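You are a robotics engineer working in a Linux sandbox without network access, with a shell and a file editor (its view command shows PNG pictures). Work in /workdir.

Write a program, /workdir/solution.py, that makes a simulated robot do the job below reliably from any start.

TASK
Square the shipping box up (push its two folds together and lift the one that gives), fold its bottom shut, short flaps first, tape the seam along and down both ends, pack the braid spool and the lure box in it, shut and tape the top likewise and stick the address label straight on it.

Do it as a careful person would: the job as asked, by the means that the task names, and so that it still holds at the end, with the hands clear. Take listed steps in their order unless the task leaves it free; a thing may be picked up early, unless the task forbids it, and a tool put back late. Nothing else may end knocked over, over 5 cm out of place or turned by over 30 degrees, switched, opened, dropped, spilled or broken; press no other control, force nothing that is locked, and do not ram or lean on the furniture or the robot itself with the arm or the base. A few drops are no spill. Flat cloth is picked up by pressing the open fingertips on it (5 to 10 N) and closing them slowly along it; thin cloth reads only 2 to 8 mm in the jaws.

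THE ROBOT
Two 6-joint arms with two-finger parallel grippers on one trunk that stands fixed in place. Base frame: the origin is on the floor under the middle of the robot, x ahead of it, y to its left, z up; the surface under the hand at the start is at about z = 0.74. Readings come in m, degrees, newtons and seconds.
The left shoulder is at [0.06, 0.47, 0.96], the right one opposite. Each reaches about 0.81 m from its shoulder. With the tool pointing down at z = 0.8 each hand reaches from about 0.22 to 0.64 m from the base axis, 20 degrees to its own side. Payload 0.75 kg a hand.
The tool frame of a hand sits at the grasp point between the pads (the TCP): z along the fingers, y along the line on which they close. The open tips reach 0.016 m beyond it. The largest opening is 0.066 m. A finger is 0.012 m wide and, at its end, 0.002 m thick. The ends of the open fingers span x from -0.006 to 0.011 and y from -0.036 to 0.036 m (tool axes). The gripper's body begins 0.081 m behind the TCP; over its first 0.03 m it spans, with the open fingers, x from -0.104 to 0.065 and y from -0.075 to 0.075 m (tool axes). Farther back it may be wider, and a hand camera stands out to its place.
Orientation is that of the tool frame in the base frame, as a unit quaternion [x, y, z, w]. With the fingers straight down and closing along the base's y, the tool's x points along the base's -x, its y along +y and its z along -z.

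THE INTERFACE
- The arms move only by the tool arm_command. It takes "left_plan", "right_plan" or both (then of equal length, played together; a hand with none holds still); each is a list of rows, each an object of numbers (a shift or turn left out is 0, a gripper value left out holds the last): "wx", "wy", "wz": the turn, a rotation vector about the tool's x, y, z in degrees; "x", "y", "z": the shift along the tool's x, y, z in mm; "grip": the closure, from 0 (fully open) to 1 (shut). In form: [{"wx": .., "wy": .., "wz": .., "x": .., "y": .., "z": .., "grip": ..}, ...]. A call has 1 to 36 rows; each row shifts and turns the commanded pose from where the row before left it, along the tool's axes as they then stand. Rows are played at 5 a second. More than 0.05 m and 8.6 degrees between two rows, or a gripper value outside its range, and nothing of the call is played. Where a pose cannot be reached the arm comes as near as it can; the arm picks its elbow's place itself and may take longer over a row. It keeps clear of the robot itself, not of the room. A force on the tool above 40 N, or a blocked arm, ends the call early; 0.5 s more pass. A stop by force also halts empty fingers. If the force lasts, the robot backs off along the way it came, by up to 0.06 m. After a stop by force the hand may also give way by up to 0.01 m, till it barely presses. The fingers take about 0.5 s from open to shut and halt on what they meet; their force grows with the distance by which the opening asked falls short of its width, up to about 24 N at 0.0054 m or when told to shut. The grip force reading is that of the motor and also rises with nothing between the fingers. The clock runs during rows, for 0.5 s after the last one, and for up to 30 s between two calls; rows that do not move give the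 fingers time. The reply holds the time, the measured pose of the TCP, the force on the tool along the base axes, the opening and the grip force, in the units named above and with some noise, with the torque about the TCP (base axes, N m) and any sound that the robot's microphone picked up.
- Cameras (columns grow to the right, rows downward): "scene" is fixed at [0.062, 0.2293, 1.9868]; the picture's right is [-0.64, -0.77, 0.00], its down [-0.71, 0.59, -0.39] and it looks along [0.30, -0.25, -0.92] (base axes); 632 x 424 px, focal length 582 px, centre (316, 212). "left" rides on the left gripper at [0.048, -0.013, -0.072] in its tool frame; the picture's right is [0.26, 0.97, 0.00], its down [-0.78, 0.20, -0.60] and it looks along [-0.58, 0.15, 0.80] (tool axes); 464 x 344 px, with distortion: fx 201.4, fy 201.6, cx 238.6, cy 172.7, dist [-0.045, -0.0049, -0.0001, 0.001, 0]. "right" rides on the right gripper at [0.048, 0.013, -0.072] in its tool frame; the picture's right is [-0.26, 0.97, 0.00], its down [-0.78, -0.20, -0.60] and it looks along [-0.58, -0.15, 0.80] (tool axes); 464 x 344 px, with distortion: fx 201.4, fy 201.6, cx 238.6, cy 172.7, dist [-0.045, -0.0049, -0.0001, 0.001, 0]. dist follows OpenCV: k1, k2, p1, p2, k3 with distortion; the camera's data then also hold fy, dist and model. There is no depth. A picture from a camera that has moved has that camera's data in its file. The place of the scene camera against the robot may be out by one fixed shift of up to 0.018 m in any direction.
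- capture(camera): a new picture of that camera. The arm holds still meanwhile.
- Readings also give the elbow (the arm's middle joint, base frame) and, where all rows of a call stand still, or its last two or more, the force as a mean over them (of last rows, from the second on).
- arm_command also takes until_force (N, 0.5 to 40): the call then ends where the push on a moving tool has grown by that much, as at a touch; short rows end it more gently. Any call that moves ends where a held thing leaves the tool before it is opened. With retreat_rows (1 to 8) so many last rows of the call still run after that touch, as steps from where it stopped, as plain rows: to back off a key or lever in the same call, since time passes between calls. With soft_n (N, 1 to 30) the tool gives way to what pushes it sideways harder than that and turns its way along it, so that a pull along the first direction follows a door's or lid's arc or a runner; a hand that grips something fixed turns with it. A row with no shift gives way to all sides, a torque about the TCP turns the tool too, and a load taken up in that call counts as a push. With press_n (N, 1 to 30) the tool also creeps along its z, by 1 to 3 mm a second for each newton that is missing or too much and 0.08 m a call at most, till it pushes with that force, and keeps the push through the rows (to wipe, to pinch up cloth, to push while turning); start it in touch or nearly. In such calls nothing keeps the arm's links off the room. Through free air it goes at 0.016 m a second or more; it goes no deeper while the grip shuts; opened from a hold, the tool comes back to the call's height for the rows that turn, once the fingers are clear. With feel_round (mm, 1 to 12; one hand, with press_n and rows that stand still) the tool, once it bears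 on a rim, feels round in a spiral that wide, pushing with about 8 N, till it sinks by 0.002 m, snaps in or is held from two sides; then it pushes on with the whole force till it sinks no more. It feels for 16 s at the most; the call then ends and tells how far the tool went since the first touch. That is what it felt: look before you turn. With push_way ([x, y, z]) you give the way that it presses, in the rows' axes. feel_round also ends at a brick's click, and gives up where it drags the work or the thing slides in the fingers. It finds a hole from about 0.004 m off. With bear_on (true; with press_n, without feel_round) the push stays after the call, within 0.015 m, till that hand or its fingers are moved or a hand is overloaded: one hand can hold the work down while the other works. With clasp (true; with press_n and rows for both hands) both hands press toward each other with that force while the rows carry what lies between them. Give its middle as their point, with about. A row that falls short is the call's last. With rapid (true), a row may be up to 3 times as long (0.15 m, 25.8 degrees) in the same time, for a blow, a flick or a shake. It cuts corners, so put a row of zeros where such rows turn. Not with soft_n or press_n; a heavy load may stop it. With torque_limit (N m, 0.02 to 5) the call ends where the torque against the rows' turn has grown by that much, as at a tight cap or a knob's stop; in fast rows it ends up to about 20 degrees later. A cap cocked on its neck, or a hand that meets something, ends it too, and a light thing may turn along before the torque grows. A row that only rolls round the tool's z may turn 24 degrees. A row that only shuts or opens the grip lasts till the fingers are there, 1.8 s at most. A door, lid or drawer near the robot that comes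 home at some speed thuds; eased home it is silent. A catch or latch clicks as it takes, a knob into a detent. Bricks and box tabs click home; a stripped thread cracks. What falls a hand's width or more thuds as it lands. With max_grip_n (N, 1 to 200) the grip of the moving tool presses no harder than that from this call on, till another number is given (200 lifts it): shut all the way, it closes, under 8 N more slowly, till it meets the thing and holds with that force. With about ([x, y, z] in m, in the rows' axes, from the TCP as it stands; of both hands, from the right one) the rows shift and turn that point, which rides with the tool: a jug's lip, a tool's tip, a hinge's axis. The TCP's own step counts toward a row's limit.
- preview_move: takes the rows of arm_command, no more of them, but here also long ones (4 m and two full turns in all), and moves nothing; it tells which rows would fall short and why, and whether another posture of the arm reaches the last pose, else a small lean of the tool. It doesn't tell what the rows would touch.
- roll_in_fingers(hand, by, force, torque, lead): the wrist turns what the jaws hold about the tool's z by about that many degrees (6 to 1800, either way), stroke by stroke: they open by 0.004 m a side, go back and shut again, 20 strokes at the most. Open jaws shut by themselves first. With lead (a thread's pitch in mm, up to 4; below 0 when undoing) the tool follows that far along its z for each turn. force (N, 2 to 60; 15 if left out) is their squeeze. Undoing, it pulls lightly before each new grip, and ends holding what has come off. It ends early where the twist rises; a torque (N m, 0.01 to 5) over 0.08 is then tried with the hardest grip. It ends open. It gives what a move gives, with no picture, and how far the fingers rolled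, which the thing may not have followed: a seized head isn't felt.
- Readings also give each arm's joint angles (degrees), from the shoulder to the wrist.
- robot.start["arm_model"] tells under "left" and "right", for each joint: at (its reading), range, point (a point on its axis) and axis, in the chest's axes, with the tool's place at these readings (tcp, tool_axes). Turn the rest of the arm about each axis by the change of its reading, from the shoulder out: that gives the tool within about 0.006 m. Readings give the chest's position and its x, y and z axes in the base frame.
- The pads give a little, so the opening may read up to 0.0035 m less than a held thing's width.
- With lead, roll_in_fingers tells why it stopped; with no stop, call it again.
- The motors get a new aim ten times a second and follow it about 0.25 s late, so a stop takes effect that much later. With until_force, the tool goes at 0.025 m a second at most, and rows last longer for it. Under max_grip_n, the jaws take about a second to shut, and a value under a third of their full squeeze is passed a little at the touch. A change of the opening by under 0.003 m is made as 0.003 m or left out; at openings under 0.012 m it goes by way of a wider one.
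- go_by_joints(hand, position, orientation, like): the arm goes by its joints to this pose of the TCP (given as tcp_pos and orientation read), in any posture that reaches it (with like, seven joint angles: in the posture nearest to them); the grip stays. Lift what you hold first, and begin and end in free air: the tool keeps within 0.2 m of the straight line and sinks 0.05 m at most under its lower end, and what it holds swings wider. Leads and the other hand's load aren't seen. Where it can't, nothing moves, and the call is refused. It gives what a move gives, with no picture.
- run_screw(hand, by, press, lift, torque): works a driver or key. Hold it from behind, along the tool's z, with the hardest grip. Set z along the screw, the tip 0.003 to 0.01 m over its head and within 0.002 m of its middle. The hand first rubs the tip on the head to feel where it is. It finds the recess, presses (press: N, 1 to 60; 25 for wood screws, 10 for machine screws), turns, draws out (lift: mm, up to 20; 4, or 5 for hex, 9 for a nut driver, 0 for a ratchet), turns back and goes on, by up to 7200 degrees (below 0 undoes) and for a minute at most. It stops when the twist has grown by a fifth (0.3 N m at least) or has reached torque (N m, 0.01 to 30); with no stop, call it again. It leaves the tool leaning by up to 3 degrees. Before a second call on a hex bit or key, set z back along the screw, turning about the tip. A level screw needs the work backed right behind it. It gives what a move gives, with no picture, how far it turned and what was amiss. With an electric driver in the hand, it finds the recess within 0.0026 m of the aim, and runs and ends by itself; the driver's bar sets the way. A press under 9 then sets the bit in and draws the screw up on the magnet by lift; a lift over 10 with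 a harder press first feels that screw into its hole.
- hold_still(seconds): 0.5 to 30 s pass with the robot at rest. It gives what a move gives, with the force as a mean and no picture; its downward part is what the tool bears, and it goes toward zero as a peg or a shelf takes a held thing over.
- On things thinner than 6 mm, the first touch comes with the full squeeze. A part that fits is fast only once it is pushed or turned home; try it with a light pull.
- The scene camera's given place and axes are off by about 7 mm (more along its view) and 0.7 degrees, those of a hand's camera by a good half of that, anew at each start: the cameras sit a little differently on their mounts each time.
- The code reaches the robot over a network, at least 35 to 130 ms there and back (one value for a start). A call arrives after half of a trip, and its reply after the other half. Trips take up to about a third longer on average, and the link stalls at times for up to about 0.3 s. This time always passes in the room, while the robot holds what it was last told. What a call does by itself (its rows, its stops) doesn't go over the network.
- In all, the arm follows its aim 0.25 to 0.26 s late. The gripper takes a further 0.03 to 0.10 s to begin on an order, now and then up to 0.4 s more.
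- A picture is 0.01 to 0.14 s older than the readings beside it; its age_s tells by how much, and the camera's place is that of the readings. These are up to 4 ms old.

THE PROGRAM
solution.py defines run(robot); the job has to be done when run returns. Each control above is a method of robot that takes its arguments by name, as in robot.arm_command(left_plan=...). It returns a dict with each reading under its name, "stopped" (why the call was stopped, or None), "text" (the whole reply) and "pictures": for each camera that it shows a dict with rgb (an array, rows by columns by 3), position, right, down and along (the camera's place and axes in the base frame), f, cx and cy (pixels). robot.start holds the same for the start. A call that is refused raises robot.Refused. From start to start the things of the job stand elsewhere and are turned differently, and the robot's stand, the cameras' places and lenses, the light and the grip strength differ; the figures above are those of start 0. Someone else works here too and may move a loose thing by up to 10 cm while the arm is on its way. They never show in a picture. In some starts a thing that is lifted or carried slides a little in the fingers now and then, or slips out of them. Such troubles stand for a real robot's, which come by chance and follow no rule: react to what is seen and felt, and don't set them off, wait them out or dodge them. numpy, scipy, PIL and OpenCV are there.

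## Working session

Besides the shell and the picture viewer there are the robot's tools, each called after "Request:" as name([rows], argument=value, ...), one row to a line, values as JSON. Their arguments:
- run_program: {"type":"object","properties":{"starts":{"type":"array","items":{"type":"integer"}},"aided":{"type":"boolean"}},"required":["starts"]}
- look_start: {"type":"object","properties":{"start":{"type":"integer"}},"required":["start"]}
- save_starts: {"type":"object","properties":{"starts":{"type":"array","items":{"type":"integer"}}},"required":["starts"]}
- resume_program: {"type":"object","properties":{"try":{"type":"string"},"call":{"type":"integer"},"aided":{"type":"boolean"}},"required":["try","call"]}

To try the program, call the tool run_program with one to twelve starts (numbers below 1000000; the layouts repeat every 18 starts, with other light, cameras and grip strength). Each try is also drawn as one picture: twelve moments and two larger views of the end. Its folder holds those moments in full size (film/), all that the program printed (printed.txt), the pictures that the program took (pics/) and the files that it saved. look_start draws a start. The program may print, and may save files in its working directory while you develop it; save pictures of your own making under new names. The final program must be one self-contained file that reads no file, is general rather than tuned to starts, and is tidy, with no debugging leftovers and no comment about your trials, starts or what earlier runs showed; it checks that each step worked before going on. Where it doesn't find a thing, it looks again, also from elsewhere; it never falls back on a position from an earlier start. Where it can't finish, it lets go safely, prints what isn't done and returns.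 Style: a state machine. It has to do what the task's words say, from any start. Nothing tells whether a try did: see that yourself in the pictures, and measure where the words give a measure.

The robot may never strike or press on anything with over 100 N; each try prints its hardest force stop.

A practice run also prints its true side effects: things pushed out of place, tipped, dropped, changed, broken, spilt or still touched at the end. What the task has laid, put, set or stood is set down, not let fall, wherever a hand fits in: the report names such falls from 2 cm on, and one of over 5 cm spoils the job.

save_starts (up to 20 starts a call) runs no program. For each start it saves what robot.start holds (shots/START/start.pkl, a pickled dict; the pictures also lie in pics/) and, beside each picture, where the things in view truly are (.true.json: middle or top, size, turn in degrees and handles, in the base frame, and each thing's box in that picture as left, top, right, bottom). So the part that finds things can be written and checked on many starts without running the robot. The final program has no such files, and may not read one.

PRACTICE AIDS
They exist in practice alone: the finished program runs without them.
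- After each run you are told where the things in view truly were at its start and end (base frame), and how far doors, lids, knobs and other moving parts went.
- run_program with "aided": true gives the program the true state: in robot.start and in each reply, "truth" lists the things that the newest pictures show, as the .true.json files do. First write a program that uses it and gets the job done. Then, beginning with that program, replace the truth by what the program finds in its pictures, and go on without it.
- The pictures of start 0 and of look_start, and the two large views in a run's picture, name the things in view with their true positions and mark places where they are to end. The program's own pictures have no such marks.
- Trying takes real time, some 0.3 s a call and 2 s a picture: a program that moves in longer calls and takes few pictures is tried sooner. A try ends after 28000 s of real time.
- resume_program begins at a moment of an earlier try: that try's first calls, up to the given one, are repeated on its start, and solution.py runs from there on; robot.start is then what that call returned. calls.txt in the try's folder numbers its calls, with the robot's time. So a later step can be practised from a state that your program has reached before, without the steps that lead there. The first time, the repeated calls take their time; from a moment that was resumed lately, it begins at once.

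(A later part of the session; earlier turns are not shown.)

View /tmp/a.png

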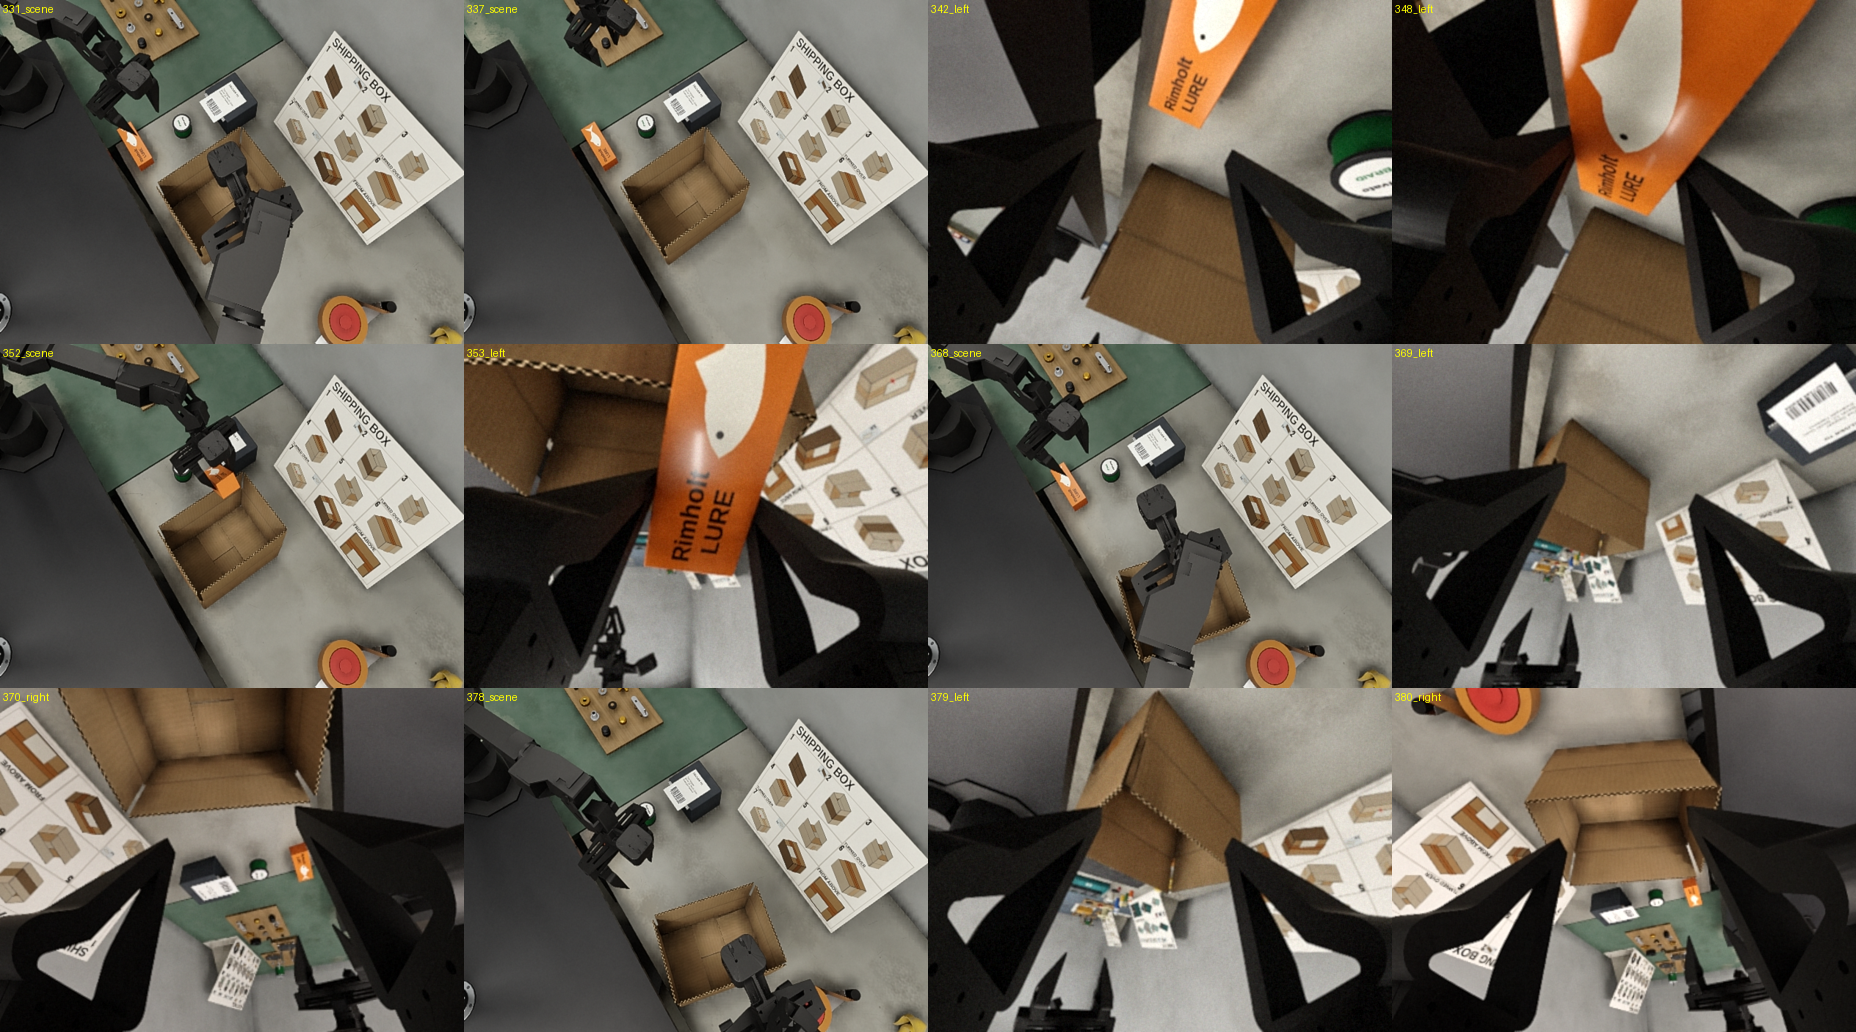

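```bash
cd /workdir && cat src/b_see.py
```

```text
# ------------------------------------------------------------------------------------ vision

class Picture:
    """An undistorted, white-balanced picture with its camera's pose and maps of its colours."""

    def __init__(self, camera, data, tint=None):
        self.camera, self.f, self.centre = camera, float(data['f']), V(data['cx'], data['cy'])
        rgb = np.asarray(data['rgb'])
        if data.get('dist') is not None:
            def lens(fy):
                return np.array([[self.f, 0, data['cx']], [0, fy, data['cy']], [0, 0, 1]])
            rgb = cv2.undistort(rgb, lens(data.get('fy', self.f)), np.array(data['dist'], float), None, lens(self.f))
        self.size = V(rgb.shape[1], rgb.shape[0])
        u, _, vt = np.linalg.svd(np.column_stack([data['right'], data['down'], data['along']]))
        self.pose = np.array(data['position'], float), u @ vt
        smooth = cv2.GaussianBlur(rgb.astype('f4'), (0, 0), 0.7)
        self.tint = self.grey_tint(smooth) if tint is None else tint
        self.rgb = smooth * self.tint
        self.screens, self.maps = None, {}

    @staticmethod
    def grey_tint(rgb):
        pixels = rgb[::2, ::2].reshape(-1, 3)
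        pixels = pixels[(pixels.min(1) > 50) & (pixels.max(1) < 245)]
        casts, cast = np.log(pixels[:, [0, 2]] / pixels[:, [1]]), np.zeros(2)
        for radius in (0.22, 0.12, 0.06):
            near = np.linalg.norm(casts - cast, axis=1) < radius
            if near.any():
                cast = np.median(casts[near], 0)
        return np.exp(-V(cast[0], 0, cast[1])).astype('f4')

    def colour(self, name):
        """How much each pixel is of a colour, from 0 to 1."""
        if name not in self.maps:
            r, g, b = cv2.split(self.rgb)
            warm, red = (r - b) / (r + b + 14), (r - g) / (r + g + 14)
            self.maps[name] = np.clip({
                'warm': lambda: warm,
                'card': lambda: warm / 0.2 * (r > g),
                'orange': lambda: np.minimum((red - 0.08) / 0.1, (g - b) / (np.abs(r - b) + 10) * 8 - 0.5),
                'tape': lambda: np.minimum((warm - 0.27) / 0.2, (g - b) / (np.abs(r - b) + 10) * 8 - 1),
                'red': lambda: np.minimum(red / 0.25, 2 - (g - b) / (np.abs(r - b) + 10) * 7),
                'white': lambda: np.minimum(np.minimum(b, r) / 200, 1.15 - warm / 0.18),
            }[name](), 0, 1).astype('f4')
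        return self.maps[name]

    def sample(self, image, pixels):
        flat = np.nan_to_num(pixels).reshape(-1, 2).astype('f4')
        flat = np.pad(flat, ((0, -len(flat) % 1024), (0, 0))).reshape(-1, 1024, 2)
        if not len(flat):
            return np.zeros(pixels.shape[:-1] + image.shape[2:])
        values = cv2.remap(image, flat, None, cv2.INTER_LINEAR, borderMode=cv2.BORDER_REPLICATE)
        return values.reshape(-1, *image.shape[2:])[:pixels.size // 2].reshape(pixels.shape[:-1] + image.shape[2:])

    def depth(self, points):
        return (points - self.pose[0]) @ self.pose[1][:, 2]

    def project(self, points):
        local = (points - self.pose[0]) @ self.pose[1]
        return self.centre + self.f * local[..., :2] / np.maximum(local[..., 2:], 1e-3)

    def inside(self, pixels):
        return ((pixels > 4) & (pixels < self.size - 5)).all(-1)

    def hits(self, pixels, solids):
        """The depth of the nearest block behind each pixel, inf where there is none."""
        middles, axes, halves = solids
        rays = np.column_stack([(pixels - self.centre) / self.f, np.ones(len(pixels))]) @ self.pose[1].T
        start = np.einsum('bi,bij->bj', self.pose[0] - middles, axes)[:, None]
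        way = rays @ axes
        way = np.where(np.abs(way) < 1e-9, 1e-9, way)
        t0, t1 = (-halves[:, None] - start) / way, (halves[:, None] - start) / way
        near, far = np.minimum(t0, t1).max(2), np.maximum(t0, t1).min(2)
        return np.where((near <= far) & (far > 0), near, np.inf).min(0)

    def shows(self, points):
        """Which points lie in the picture and are not hidden by the robot."""
        pixels, depth = self.project(points), self.depth(points)
        return self.inside(pixels) & (depth > 0.03) & (self.hits(pixels, self.screens) > depth - 0.002)

    def hidden(self):
        """A map of the pixels that the robot covers."""
        if 'hidden' not in self.maps:
            columns, rows = np.meshgrid(np.arange(3, self.size[0], 6), np.arange(3, self.size[1], 6))
            covered = np.isfinite(self.hits(np.column_stack([columns.ravel(), rows.ravel()]), self.screens))
            self.maps['hidden'] = cv2.resize(covered.reshape(rows.shape).astype('f4'), self.rgb.shape[1::-1])
        return self.maps['hidden']

    def edges(self, colour, pixels, normals, reach):
        """Where the colour ends along each normal, and whether it ends there clearly."""
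        offsets = np.arange(-reach - 3, reach + 3.1, 0.5)
        values = self.sample(self.colour(colour), pixels[:, None] + offsets[:, None] * normals[:, None])
        total = np.cumsum(np.pad(values, ((0, 0), (1, 0))), 1)
        drop = (2 * total[:, 6:-6] - total[:, :-12] - total[:, 12:]) / 6
        offsets = offsets[5:-6] + 0.25
        rows = np.arange(len(pixels))
        best = np.clip(np.argmax(drop - 0.25 * (offsets / reach) ** 2, 1), 1, len(offsets) - 2)
        before, peak, after = (drop[rows, best + k] for k in (-1, 0, 1))
        fine = np.clip(0.5 * (before - after) / np.minimum(before - 2 * peak + after, -1e-6), -1, 1)
        return pixels + (offsets[best] + 0.5 * fine)[:, None] * normals, peak > 0.3


class Shape:
    """A thing of one colour. `build` makes its blocks from a vector of values; of the blocks
    named in `discs` only the ellipse in their x-y plane counts."""

    def __init__(self, colour, build, discs=(), pitch=0.012):
        self.colour, self.build, self.discs, self.pitch = colour, build, discs, pitch

    def edge_points(self, solids):
        """Points on all edges: the block of each, its place in that block and the edge's direction."""
        ids, places, ways = [], [], []
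        for i, half in enumerate(solids[2]):
            if i in self.discs:
                angles = np.linspace(0, 2 * math.pi, 32, endpoint=False)
                ring = np.column_stack([np.cos(angles), np.sin(angles), 0 * angles])
                found = [(ring * half, np.cross(Z, ring))]
            else:
                found = []
                for axis, s1, s2 in itertools.product(np.flatnonzero(half > 0.005), (-1, 1), (-1, 1)):
                    t = np.linspace(-1, 1, int(2 * half[axis] / self.pitch) + 3)[1:-1]
                    place = np.roll(np.column_stack([t, 0 * t + s1, 0 * t + s2]), axis, 1)
                    found.append((place * half, np.tile(np.eye(3)[axis], (len(t), 1))))
            for place, way in found:
                ids += [i] * len(place)
                places.append(place)
                ways.append(way)
        return np.array(ids), np.vstack(places), np.vstack(ways)

    @staticmethod
    def points(solids, ids, places):
        return solids[0][ids] + np.einsum('nij,nj->ni', solids[1][ids], places)

    def outline(self, picture, values, whole=False):
        """The points of the outline that a picture shows (or all), with their pixels and outward normals."""
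        solids = self.build(values)
        ids, places, ways = self.edge_points(solids)
        points = self.points(solids, ids, places)
        keep = picture.depth(points) > 0.05 if whole else picture.shows(points)
        ids, places, ways = ids[keep], places[keep], ways[keep]
        pixels = picture.project(self.points(solids, ids, places))
        along = picture.project(self.points(solids, ids, places + 1e-4 * ways)) - pixels
        normals = along[:, ::-1] * V(1, -1) / (np.linalg.norm(along, axis=1, keepdims=True) + 1e-12)
        round_ = np.isin(ids, self.discs)
        inward = picture.project(self.points(solids, ids, places * 0.9)) - pixels
        flat = tuple(np.delete(column, self.discs, 0) for column in solids)

        def free(distance):
            if not len(flat[0]):
                return np.ones(len(ids), bool)
            return np.isinf(picture.hits(pixels + distance * normals, flat))
        ahead, behind = free(0.05), free(-0.05)
        normals[np.where(round_, (inward * normals).sum(1) > 0, behind)] *= -1
        keep = free(2) & free(5) & (round_ | ((ahead != behind) & ~free(-2) & ~free(-4)))
        return ids[keep], places[keep], pixels[keep], normals[keep]

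    def landmarks(self, picture, values):
        """The points of the outline that lie on an edge in a picture, with that edge's pixels and normals."""
        ids, places, pixels, normals = self.outline(picture, values)
        found, clear = picture.edges(self.colour, pixels, normals, 3)
        return self.points(self.build(values), ids, places)[clear], found[clear], normals[clear]

    def fit(self, pictures, values, spread, reaches=(12, 6, 3, 3), adjust=None, extra=None, also=()):
        """Fits the values to the pictures, each held near its guess by its spread (0 fixes it).

        `adjust` sets the pictures' poses from the values, `extra` adds residuals in pixels, and
        `also` names shapes of other colours that share the values.
        Gives the values, the share of the outline that lies on an edge, and the values' spreads.
        """
        guess, spread = np.array(values, float), np.array(spread, float)
        free, z = np.flatnonzero(spread), np.zeros(np.count_nonzero(spread))

        def unpack(z):
            x = guess.copy()
            x[free] += z * spread[free]
            if adjust:
                adjust(x)
            return x

        def residuals(z):
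            x = unpack(z)
            solids = {shape: shape.build(x) for shape in (self, *also)}
            parts = [((picture.project(self.points(solids[shape], ids, places)) - found) * normals).sum(1)
                     for shape, picture, ids, places, found, normals in matches]
            return np.concatenate(parts + ([extra(x)] if extra else []))

        for reach in reaches:
            x, matches, total = unpack(z), [], 0
            for shape, picture in itertools.product((self, *also), pictures):
                ids, places, pixels, normals = shape.outline(picture, x)
                found, clear = picture.edges(shape.colour, pixels, normals, reach)
                matches.append((shape, picture, ids[clear], places[clear], found[clear], normals[clear]))
                total += len(ids)
            r = residuals(z)
            J = np.column_stack([(residuals(z + 1e-3 * e) - r) / 1e-3 for e in np.eye(len(z))])
            z0 = z
            for _ in range(5):
                now = r + J @ (z - z0)
                weights = 1 / (1 + (now / (reach / 4)) ** 2) / (0.6 + reach / 8) ** 2
                information = J.T @ (J * weights[:, None]) + np.eye(len(z))
                z = z - np.linalg.solve(information, J.T @ (weights * now) + z)
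        share = np.count_nonzero(np.abs(residuals(z)) < 1.5) / max(total, 20)
        left = np.zeros(len(guess))
        left[free] = spread[free] * np.sqrt(np.diag(np.linalg.inv(information)))
        return unpack(z), share, left

    def evidence(self, pictures, values):
        """How well the colour ends at the outline, summed along it; edges that fall together count once."""
        total = 0
        for picture in pictures:
            _, _, pixels, normals = self.outline(picture, values)
            inner, outer = (picture.sample(picture.colour(self.colour), pixels + k * normals) for k in (-4, 4))
            crowd = (np.linalg.norm(pixels[:, None] - pixels, axis=2) < 4).sum(1)
            total += ((inner - outer - 0.35) / crowd).sum()
        return total

    def search(self, pictures, values, shift, yaw, step=0.008):
        """Tries the thing at places and turns round a guess (values 0, 1 and 3), and gives the best
        one with the contrast across its outline."""
        values = np.array(values, float)
        grid = np.arange(-shift, shift + 1e-6, step)
        moves = np.array([(dx, dy, 0) for dx in grid for dy in grid])
        best = -1, values
        for turned in np.arange(-yaw, yaw + 1e-6, 5):
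            x = values.copy()
            x[3] += turned
            score, count = np.zeros(len(moves)), np.zeros(len(moves))
            for picture in pictures:
                ids, places, _, normals = self.outline(picture, x, whole=True)
                some = slice(None, None, len(ids) // 60 + 1)
                points = self.points(self.build(x), ids[some], places[some]) + moves[:, None]
                pixels = picture.project(points)
                across = normals[some] * (0.75 * step * picture.f / np.maximum(picture.depth(points), 0.05))[..., None]
                seen = picture.inside(pixels) & (picture.sample(picture.hidden(), pixels) < 0.5)
                colour = picture.colour(self.colour)
                drop = picture.sample(colour, pixels - across) - picture.sample(colour, pixels + across)
                score += (drop * seen).sum(1)
                count += seen.sum(1)
            score /= np.maximum(count, 0.7 * count.max() + 10)
            if score.max() > best[0]:
                x[:2] += moves[score.argmax(), :2]
                best = score.max(), x
        return best[1], best[0]


class Thing:
    """A rigid thing, given as parts of one colour each: (colour, blocks, which of them are discs)."""

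    def __init__(self, *parts):
        self.parts = parts

    @staticmethod
    def pose(base, x):
        return base[0] + base[1] @ x[:3], base[1] @ turn(Z * x[3]) @ turn((x[4], x[5], 0))

    def shapes(self, base):
        return [Shape(colour, lambda x, slabs=slabs: blocks(slabs, *self.pose(base, x)), discs, 0.006)
                for colour, slabs, discs in self.parts]

    def fit(self, pictures, pose, spread, reaches=(24, 12, 6, 3, 3)):
        """The pose that fits the pictures, and the share of the outline that bears it out."""
        first, *others = self.shapes(pose)
        x, share, _ = first.fit(pictures, np.zeros(6), spread, reaches, also=others)
        return self.pose(pose, x), share

    def refit(self, pictures, pose):
        """Fits the lying thing, also from either side of its pose, lest one edge be taken for the next."""
        fits = {by: self.fit(pictures, shifted(pose, by * pose[1][:, 0]), (0.01, 0.01, 0, 5, 0, 0))
                for by in (0, -0.012, 0.012)}
        return fits[max(fits, key=lambda by: fits[by][1] - 8 * abs(by))]

    def find(self, pictures, middle, shift, yaw):
        """Seeks the thing as it lies, round a place and within so many degrees."""
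        origin = np.zeros(3), np.eye(3)
        x, contrast = self.shapes(origin)[0].search(pictures, np.r_[middle, 0, 0, 0], shift, yaw,
                                                    0.008 if yaw else 0.005)
        pose, share = self.refit(pictures, self.pose(origin, x))
        return pose, share * min(contrast / 0.35, 1)


def prism(middle, radius, half_height, n):
    """Blocks that together make a cylinder."""
    return [(middle, rot(Z, angle), V(radius * cosd(60 / n), radius * sind(90 / n), half_height))
            for angle in np.arange(n) * 180 / n]


def disc(middle, radius):
    return middle, np.eye(3), V(radius, radius, 0)


# The tape gun's frame sits in its handle where that is gripped: x to the nose, z up as it lies.
ROLLER, NOSE = V(0.19, -0.034, 0.003), V(0.195, 0, -0.029)
HANDLE = slab(-0.107, 0.021, -0.011, 0.011, -0.014, 0.014)
GUN = Thing(('red', [HANDLE, disc(V(0.082, 0.027, 0.027), 0.036)], (1,)),
            ('tape', prism(V(0.082, 0.027, 0.003), 0.053, 0.024, 12) + prism(ROLLER, 0.014, 0.024, 4)
             + [(V(0.1525, 0.006, 0.003), rot(Z, -60.7), V(0.056, 0.0005, 0.024))], ()))
LURE = Thing(('orange', [slab(-0.065, 0.065, -0.0225, 0.0225, 0, 0.035)], ()))
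LURE_ON_SIDE = Thing(('orange', [slab(-0.065, 0.065, -0.0175, 0.0175, 0, 0.045)], ()))
SPOOL = Thing(('white', [disc(0.04 * Z, 0.022)], (0,)))
LABEL = Thing(('white', [slab(-0.057, 0.057, -0.038, 0.038, -0.0001, 0.0001)], ()))

# Each thing is sought round a place, within a distance and a turn, and hands keep clear of its bulk.
REGION = {GUN: (V(0.43, -0.49, 0.769), 0.22, 50), LURE: (V(0.38, 0.16, TABLE), 0.25, 90),
          SPOOL: (V(0.38, 0.16, TABLE), 0.25, 0), LABEL: (V(0.57, 0.15, 0.815), 0.2, 40)}
BULK = {GUN: [block for _, slabs, _ in GUN.parts for block in slabs], LURE: LURE.parts[0][1],
        SPOOL: [slab(-0.028, 0.028, -0.028, 0.028, 0, 0.04)],
        LABEL: [slab(-0.057, 0, -0.038, 0.038, -0.03, 0), slab(-0.034, 0.085, -0.06, 0.06, -0.075, 0)]}


def obstacles(pictures, *things):
    """Groups of blocks round those of the things that the pictures show."""
    found = {thing: thing.find(pictures, *REGION[thing]) for thing in things}
    return [blocks(BULK[thing], *pose) for thing, (pose, share) in found.items() if share > 0.4]


def upturned_gun(hand_view, scene):
    """The pose of the gun's handle, if the red hub of the roll shows on the wrong side of that."""
    (p, G), share = Thing(('red', [HANDLE], ())).find([hand_view, scene], REGION[GUN][0], 0.28, 60)
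    usual, wrong = scene.sample(scene.colour('red'),
                                scene.project(p + V((0.082, 0.04, 0.027), (0.082, -0.048, 0.027)) @ G.T))
    return (p, G) if share > 0.5 and wrong > usual + 0.5 else None


FLAT = np.eye(3)
STANDING = np.column_stack([-Z, X, -Y])
FRONT, FAR, BACK, NEAR = range(4)


class Box:
    """The shipping box: the middle of its walls, its axes, its corner angle and its flaps' angles.

    The first four flaps are those of the end that is worked on. Its x runs from that end to the
    other, its y along the front wall, its z toward the back wall.
    """

    def __init__(self, middle, axes, corner=90.0, flaps=np.zeros(8)):
        self.middle, self.axes, self.corner, self.flaps = np.array(middle, float), axes, corner, np.array(flaps, float)

    def values(self):
        return np.r_[self.middle, 0, 0, 0, self.corner, self.flaps]

    def changed(self, x):
        box = Box(x[:3], turn((x[4], x[5], 0)) @ rot(Z, x[3]) @ self.axes, x[6], x[7:15])
        box.middle[2] += self.axes[2] @ (box.side() - self.side()) / 2
        return box

    def opened(self, corner):
        """The box with another corner angle and its front wall where it is."""
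        box = self.moved(self.middle, corner=corner)
        box.middle += self.on_front(0, 0) - box.on_front(0, 0)
        return box

    def moved(self, middle, axes=None, corner=None):
        return Box(middle, self.axes if axes is None else axes, corner or self.corner, self.flaps)

    def toward(self, other, part):
        middle, axes = blend((self.middle, self.axes), (other.middle, other.axes), part)
        return self.moved(middle, axes, self.corner + (other.corner - self.corner) * part)

    def way_to(self, other, shift=0.012, angle=3.0):
        n = max(steps_between((self.middle, self.axes), (other.middle, other.axes), shift, angle),
                math.ceil(abs(other.corner - self.corner) / angle))
        return [self.toward(other, k / n) for k in range(1, n + 1)]

    def near(self, other, shift, angle):
        return steps_between((self.middle, self.axes), (other.middle, other.axes), shift, angle) == 1

    def shape(self):
        return Shape('card', lambda x: self.changed(x).panels())

    def side(self):
        """From the front wall to the back wall, in the box's axes."""
        return 0.17 * V(0, -cosd(self.corner), sind(self.corner))

    def panels(self):
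        a, d = V(0, -0.12, 0) - self.side() / 2, V(0, 0.12, 0) - self.side() / 2
        ring, slabs = [a, d, -a, -d, a], []
        for wall in range(4):
            length = (0.24, 0.17)[wall % 2]
            along = (ring[wall + 1] - ring[wall]) / length
            inward = V(0, -along[2], along[1])
            middle = (ring[wall] + ring[wall + 1]) / 2 - 0.002 * inward
            slabs.append((middle, np.array([X, along, inward]).T, (0.0505, length / 2, 0.002)))
            for end, up in ((0, -X), (4, X)):
                c, s = cosd(self.flaps[end + wall]), sind(self.flaps[end + wall])
                out = c * up + s * inward
                slabs.append((middle + (0.051, 0.047)[wall % 2] * up + 0.0425 * out,
                              np.array([out, along, c * inward - s * up]).T, (0.0425, length / 2 - 0.003, 0.002)))
        return blocks(slabs, self.middle, self.axes)

    def yaw(self):
        return heading(self.axes[:, 1])

    def rim(self):
        """Of the standing box: the middle of its upper rim, and axes along the seam, to the front and up."""
        return self.middle + 0.051 * Z, rot(Z, self.yaw())

    def on_front(self, x, y, z=0.0):
        """A point from the middle of the front wall's inner face."""
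        return self.middle + self.axes @ (V(x, y, z) - self.side() / 2)

    def on_back(self, x, y, z=0.0):
        """A point from the middle of the back wall's inner face."""
        return self.middle + self.axes @ (V(x, y, z) + self.side() / 2)


def tape_shown(pictures, rim, along, down):
    """Whether a picture shows tape at a place on the seam, or so far down an end of the box."""
    m, S = rim
    points = m + np.array([(along, across, 0.002 - down) for across in (-0.05, -0.008, 0.008, 0.05)]) @ S.T
    outward = S[:, 0] * np.sign(along) if down else Z
    for picture in pictures:
        ray = picture.pose[0] - points[1]
        if picture.f * (ray @ outward) / (ray @ ray) > 150 and picture.shows(points).all():
            warm = picture.sample(picture.colour('warm'), picture.project(points))
            if warm[1:3].mean() - warm[::3].max() > 0.1 and warm.min() > 0.08:
                return True
    return False


class Eyes:
    """Takes pictures and gives them their true poses."""

    ARM_SPREAD = V(1, 0.5, 0.5, 3, 3, 3, 0.004, 0.004, 0.003, 0.005, 0.005, 0.005, 0.3, 0.3, 0.3)
    SCENE_SPREAD = V(0.012, 0.012, 0.015, 0.7, 0.7, 0.7)
    FINGERTIPS = np.array([(0.0065, -0.033, 0.016), (0.0065, 0.033, 0.016)])

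    def __init__(self, body):
        self.body, self.tints, self.landmarks = body, {}, None
        self.errors = {'scene': np.zeros(6), 'left': np.zeros(15), 'right': np.zeros(15)}

    def take(self, *cameras):
        pictures = []
        for camera in cameras:
            picture = Picture(camera, self.body.call('capture', camera=camera)['pictures'][camera],
                              self.tints.get(camera))
            self.tints[camera], picture.given = picture.tint, picture.pose
            if camera in HANDS:
                p, R = self.body.read_pose(camera)
                picture.q = self.body.read_joints(camera)
                picture.given = R.T @ (picture.pose[0] - p), R.T @ picture.pose[1]
            picture.screens = self.body.outline(camera)
            self.place(picture, self.errors[camera])
            pictures.append(picture)
        return pictures

    @staticmethod
    def place(picture, error):
        """Sets a picture's pose by its camera's errors; for a hand's camera those of its arm come first."""
        p, R = picture.given[0] + error[-6:-3], turn(error[-3:]) @ picture.given[1]
        if picture.camera in HANDS:
            tcp, tool = fk(picture.camera, picture.q + error[:6])[:2]
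            picture.tool = tcp + error[6:9], tool
            p, R = picture.tool[0] + tool @ p, tool @ R
        picture.pose = p, R

    def fingertips(self, pictures):
        """The pixels of the two open fingertips, which stay dark in all pictures of a hand's camera."""
        first = pictures[0]
        light = np.percentile([picture.rgb.max(2) for picture in pictures], 80, axis=0)
        pixels = []
        for side, (u, v) in zip((1, -1), first.project(first.tool[0] + self.FINGERTIPS @ first.tool[1].T).astype(int)):
            window = cv2.resize(light[v - 30:v + 30, u - 30:u + 30], None, fx=4, fy=4)
            rows, columns = np.nonzero(window < 0.5 * (np.percentile(window, 5) + np.percentile(window, 80)))
            tip = np.argmax(side * columns - 1.2 * rows)
            pixels.append((u - 30.4 + columns[tip] / 4, v - 30.4 + rows[tip] / 4))
        return np.array(pixels)

    def calibrate(self, pictures, box):
        """Fits the errors of both arms and all cameras, and the flat box, to pictures of that box."""
        parts = {'scene': slice(15, 21), 'left': slice(21, 36), 'right': slice(36, 51)}
        own = {hand: [picture for picture in pictures if picture.camera == hand] for hand in HANDS}
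        tips = {hand: self.fingertips(own[hand]) for hand in HANDS}

        def adjust(x):
            for picture in pictures:
                self.place(picture, x[parts[picture.camera]])

        def tip_residuals(_):
            views = [own[hand][0] for hand in HANDS]
            return np.tile([view.project(view.tool[0] + self.FINGERTIPS @ view.tool[1].T) - tips[view.camera]
                            for view in views], 6).ravel()

        spread = np.r_[0.02, 0.02, 0, 3, np.zeros(11), self.SCENE_SPREAD, self.ARM_SPREAD, self.ARM_SPREAD]
        x, share, _ = box.shape().fit(pictures, np.r_[box.values(), np.zeros(36)], spread, (32, 24, 16, 8, 4, 3, 3),
                                      adjust, tip_residuals)
        self.errors = {camera: x[part] for camera, part in parts.items()}
        for hand, arm in self.body.arms.items():
            arm.zero, arm.base = self.errors[hand][:6], self.errors[hand][6:9]
        self.landmarks = box.shape().landmarks(pictures[-1], x)
        return box.changed(x), share

    def recalibrate(self, pictures, box, spread):
        """Fits the scene camera's errors anew, to the standing box as well as to what it showed of the flat one."""
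        scene, (points, pixels, normals) = pictures[0], self.landmarks
        x, _, _ = box.shape().fit(pictures, np.r_[box.values(), self.errors['scene']], np.r_[spread, self.SCENE_SPREAD],
                                  (20, 12, 6, 3, 3), lambda x: self.place(scene, x[15:]),
                                  lambda _: ((scene.project(points) - pixels) * normals).sum(1))
        self.errors['scene'] = x[15:]
        return box.changed(x)
```

```bash
cd /workdir && cat > /tmp/lure.py <<'E'
import glob,sys,json,numpy as np,cv2
from PIL import Image,ImageDraw
# pictures by the left camera in which much is orange
rows=[]
for d in sorted(glob.glob(f'/workdir/runs/{sys.argv[1]}_start*')):
    got=[]
    for f in sorted(glob.glob(d+'/pics/*_left.png')):
        a=np.asarray(Image.open(f).convert('RGB')).astype(float)[:200,150:330]
        r,g,b=a[...,0],a[...,1],a[...,2]
        m=((r-g)/(r+g+14)>0.25)&(r>120)
        if m.mean()>0.25: got.append(f)
    rows.append((d,got[:3]))
S=Image.new('RGB',(6*310,4*230))
i=0
for d,got in rows:
    for f in got[-2:]:
        im=Image.open(f).convert('RGB').resize((310,230)); ImageDraw.Draw(im).text((3,3),d[-3:]+' '+f.split('/')[-1],fill='yellow'); S.paste(im,(i%6*310,i//6*230)); i+=1
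S.save('/tmp/a.png')
E
python3 /tmp/lure.py 142; cat dev/wrap.py; ls dev
```

```text
# ======== development wrapper
import pickle,time
np.set_printoptions(suppress=True,linewidth=200)
LOG=open('log.txt','w')
def log(*a): print(*a,file=LOG,flush=True)
class D: n=0; truth=[]; job=None; hist={}; pics=[]; cpu=0
def mm(v): return ' '.join(str(int(round(x*1000))) for x in v)
def thing(name): return next((t for t in D.truth or [] if t['name']==name),None)
def true_box():
    T=D.truth or []
    W={t['name'].split()[2]:t for t in T if t['name'].startswith('shipping box') and t['name'].endswith('wall') and 'axis' in t}
    F={t['name'].split()[2]+t['name'].split()[3][0]:t for t in T if t['name'].startswith('shipping box') and t['name'].endswith('flap')}
    if not W or not F: return None
    k,w=next(iter(W.items())); x=-unit(w['axis']); al=w['now'] if k!='back' else 180-w['now']; fl=np.full(8,np.nan); out=[]
    for name,t in F.items():
        ax=unit(t['axis']); ax=unit(ax-x*(ax@x)); side=name[:-1]; s=1 if name[-1]=='b' else -1; tdir=ax*s
        fl[(0 if s>0 else 4)+('front','left','back','right').index(side)]=t['now']
        y={'front':tdir,'back':-tdir,'left':rot(x,-(180-al))@tdir,'right':rot(x,al)@tdir}[side]
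        B=np.column_stack([x,y,np.cross(x,y)]); d=V(0,-cosd(al),sind(al))*0.17; n=V(0,sind(al),cosd(al))*0.002
        m={'front':V(0,0,-.002),'back':d+V(0,0,0.002),'left':V(0,.12,0)+d/2+n,'right':V(0,-.12,0)+d/2-n}[side]
        out.append((V(*t['pivot'])-B@(m-d/2+V(-s*(0.051 if side in('front','back') else 0.047),0,0)),B))
    u,_,vt=np.linalg.svd(sum(o[1] for o in out))
    b=Box(np.mean([o[0] for o in out],0),u@vt,al,fl)
    return Box(b.middle,b.axes@rot(Z,180),180-al,fl[[4,7,6,5,0,3,2,1]]) if b.axes[2,0]>0.5 else b
def fl(b): return ' '.join('?' if np.isnan(v) else f'{v:.0f}' for v in b.flaps)
def boxline(b): return f"{mm(b.middle)} yaw {heading(b.axes[:,1]):.0f} up {b.axes[2,0]:.2f} c{b.corner:.0f} [{fl(b)}]"
def true_gun(tool,shift=0):
    t=thing('red tape gun')
    if not t: return None
    P,R=tool; c=V(*t['centre'])+shift; h=V(*t['handles'][0])+shift; gy=-R[:,1]; d=c-h; gx=unit(d-gy*(d@gy)); gz=np.cross(gx,gy)
    de=math.degrees(math.atan2(d@gy,d@gx))-10.4; G=rot(gz,de)@np.column_stack([gx,gy,gz])
    return c+G@V(-0.05,-0.017,0),G,math.degrees(math.atan2(gx@R[:,0],gx@R[:,2])),de
_call=Body.call; D.was=''
def call(self,name,**kw):
    r=_call(self,name,**kw); D.n+=1
    if 'truth' in r: D.truth=r['truth']
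    if name=='capture': log(f"#{D.n} cap {kw['camera']}"); return r
    hands=[h for h in HANDS if h+'_plan' in kw or kw.get('hand')==h]
    o=f"#{D.n} t{r['t']:.0f}"
    for h in hands: o+=f" |{h[0]} {mm(self.pose(h)[0])} e {mm(self.lag(h))} F {' '.join(f'{v:.0f}' for v in r[h+'_ft_force'])} w{self.opening(h)*1000:.1f} g{r[h+'_grip_force']:.0f}"
    if 'right' in hands and 0.015<self.opening('right')<0.03 and thing('red tape gun'):
        tool=self.pose('right'); g=true_gun(tool,getattr(D.job,'dev_shift',0)); o+=f" GUN {mm(tool[1].T@(g[0]-tool[0]))} psi {g[2]:.0f} de {g[3]:.0f}"
        b=true_box()
        if b and g[0][2]>0.9:
            m=b.middle+0.051*Z+getattr(D.job,'dev_shift',0); S=rot(Z,wrap(heading(b.axes[:,1])+35,180)-35); gx=S.T@g[1][:,0]
            o+=f" Q {mm(S.T@(g[0]+g[1]@V(0.19,-0.033,0.003)-m))} tilt {math.degrees(math.atan2(gx[0],-gx[2])):.0f} off {math.degrees(math.asin(gx[1])):.0f}"
    for h,(a,b) in D.worst.items():
        if a<8: o+=f" SING{h[0]} {a:.0f}"
        if b<3: o+=f" LIM{h[0]} {b:.0f}"
    D.worst={}
    b=true_box(); now=boxline(b) if b else ''
    if D.job and D.job.state in('pick_item','place_item','pick_label','lay_label','press_label','make_room','turn_over'):
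        for k in (['address label'] if 'label' in D.job.state else ['braid spool','lure box']):
            t=thing(k); v=t and f" {k[:1].upper()} {mm(t['centre'])} y{t['yaw']:.0f} t{t['tilt']:.0f}"
            if v and v!=D.__dict__.get(k): o+=v; setattr(D,k,v)
    if now!=D.was: o+=' || '+now
    D.was=now; log(o)
    extra=[l for l in r['text'].split('\n') if not l.startswith(('t:','left_','right_','chest','left joints','right joints','stops so far','stopped in'))]
    if extra or r['stopped']: log('    !!',str(r['stopped'])[:150],str(extra)[:260])
    return r
Body.call=call
_aim=Arm.aim; D.worst={}
def aim(self,pose):
    r=_aim(self,pose); a,b=D.worst.get(self.hand,(99,99)); D.worst[self.hand]=min(a,self.q[4]),min(b,margin(self.hand,pose)); return r
Arm.aim=aim
_take=Eyes.take
def take(self,*cams):
    ps=_take(self,*cams)
    for p in ps: pickle.dump((p.camera,np.clip(p.rgb,0,255).astype('u1'),p.f,p.centre,p.pose,getattr(p,'tool',None),p.screens,D.truth),open(f'p{D.n-len(ps)+1+ps.index(p):04d}.pkl','wb'))
    return ps
Eyes.take=take
_fit=Shape.fit
def fit(self,pictures,values,spread,*a,**k):
    r=_fit(self,pictures,values,spread,*a,**k); log(f"      fit {self.colour} share {r[1]:.2f}"); return r
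Shape.fit=fit
_see=Job.see_box
def see(self,*a,**k):
    b=_see(self,*a,**k); t=true_box()
    if t and not hasattr(self,'dev_shift'): self.dev_shift=(b.middle-t.middle)*V(1,1,0)
    log('      seen',boxline(b),*(('ERR',mm(b.middle-t.middle),turn_of(b.axes@t.axes.T).round(1),f'c{b.corner-t.corner:.0f}') if t else ())); return b
Job.see_box=see
_roller=Job.see_roller
def roller(self,*a):
    r=_roller(self,*a); log('      roller',mm(r),'held',mm(self.held[0]),round(math.degrees(math.acos(self.held[1][2,0]))),'aside',round(self.aside*1000)); return r
Job.see_roller=roller
_tfit=Thing.refit
def tfit(self,*a):
    r=_tfit(self,*a); log('      thing',mm(r[0][0]),round(heading(r[0][1][:,0]))); return r
Thing.refit=tfit
_gas=Job.gripped_as_seen
def gas(self,hand,thing,pose):
    f=thing.fit; o=[]
    def g(*a):
        r=f(*a); o.append(f"{(r[0][0]-pose[0])@pose[1][:,0]*1000:.0f}/{r[1]:.2f}"); return r
    thing.fit=g; r=_gas(self,hand,thing,pose); del thing.fit; log('      GAS',hand,*o,r); return r
Job.gripped_as_seen=gas
_ts=tape_shown
def tape_shown(p,rim,a,d):
    r=_ts(p,rim,a,d)
    if not r: log('      TAPE missing',round(a*1000),round(d*1000),r)
    return r
_step=Job.step
def step(self,state):
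    robot=self.body.robot; last=self.body.last; self.body.robot=None; self.body.last=None
    D.hist[D.n]=(state,pickle.dumps(Job.__dict__ and flatten(self))); self.body.robot=robot; self.body.last=last; pickle.dump(D.hist,open('hist.pkl','wb'))
    log(f"== {state} end {self.end} at call {D.n} cpu {time.process_time():.0f}")
    if state==STOP[0] and self.end==STOP[1]: return None
    r=_step(self,state)
    if r=='recover': log('   TROUBLE in',state)
    if state=='survey':
        for k,e in self.eyes.errors.items(): log('   ',k,(e*np.where(np.abs(Eyes.ARM_SPREAD[-len(e):])<0.1,1000,1)).round(1))
    return r
Job.step=step
def flatten(o):
    if type(o).__name__ in('Job','Body','Eyes','Arm','Box','Gun'): return ('@',type(o).__name__,{k:flatten(v) for k,v in o.__dict__.items() if not(isinstance(o,Eyes) and k=='body') and k not in('seen','pictures')})
    if isinstance(o,Item): return ('@item',(list(ITEMS)+sum(FALLEN.values(),[])).index(o))
    if isinstance(o,dict): return {k:flatten(v) for k,v in o.items()}
    return o
def restore(o,into=None):
    if isinstance(o,tuple) and len(o)==3 and isinstance(o[0],str) and o[0]=='@':
        x=into if into is not None else object.__new__(globals()[o[1]])
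        for k,v in o[2].items():
            if k not in('robot','last'): setattr(x,k,restore(v,getattr(x,k,None) if k in('body','eyes') else None))
        return x
    if isinstance(o,tuple) and o and isinstance(o[0],str) and o[0]=='@item': return (list(ITEMS)+sum(FALLEN.values(),[]))[o[1]]
    if isinstance(o,dict): return {k:restore(v) for k,v in o.items()}
    return o
def run(robot):
    D.truth=robot.start.get('truth')
    if RESUME:
        D.n=RESUME[0]
        if 'left_tcp_pos' not in robot.start: robot.start=robot.hold_still(seconds=0.5); D.n+=1
    job=D.job=Job(robot)
    if RESUME:
        job.dev_shift=V(-0.006,0.001,0)
        restore(pickle.loads(RESUME[1]),job); job.visits[job.state,job.end+job.packed]-=1; job.state=RESUME[2] or job.state
    try: job.run()
    except Exception as e:
        import traceback; log(traceback.format_exc()); print('EXC',repr(e)[:200])
G
H
L
P
P2
Q
R
S
T
W
X
b.py
cal1.py
cal2.py
chk.py
crop.py
ct.py
e1.py
e2.py
e3.py
e4.py
e5.py
ed.py
ev.py
ev2.py
f1.py
f2.py
f3.py
f4.py
f5.py
far.py
fe.py
fitlag.py
fw.py
g1.py
g2.py
g3.py
g4.py
g5.py
gun2.py
hg.py
inhand.py
lab.py
label.py
lay.pkl
layouts.py
lf.py
lib.py
lib0.py
lib1.py
lure.py
mk.py
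mont.py
once.py
pack.py
pick.py
pk.py
plan.py
psi.py
push.py
recal.py
rect.py
seam.py
see.py
shares.py
sized.py
src.py
t.py
t2.py
t3.py
t4.py
t5.py
t6.py
t7.py
tab.py
tp.py
turn.py
util.py
v.py
wh.py
wrap.py
x.py
x1.py
x2.py
x3.py
x_again.py
x_drop.py
x_f.py
x_probe.py
x_yaw.py
z.py
```

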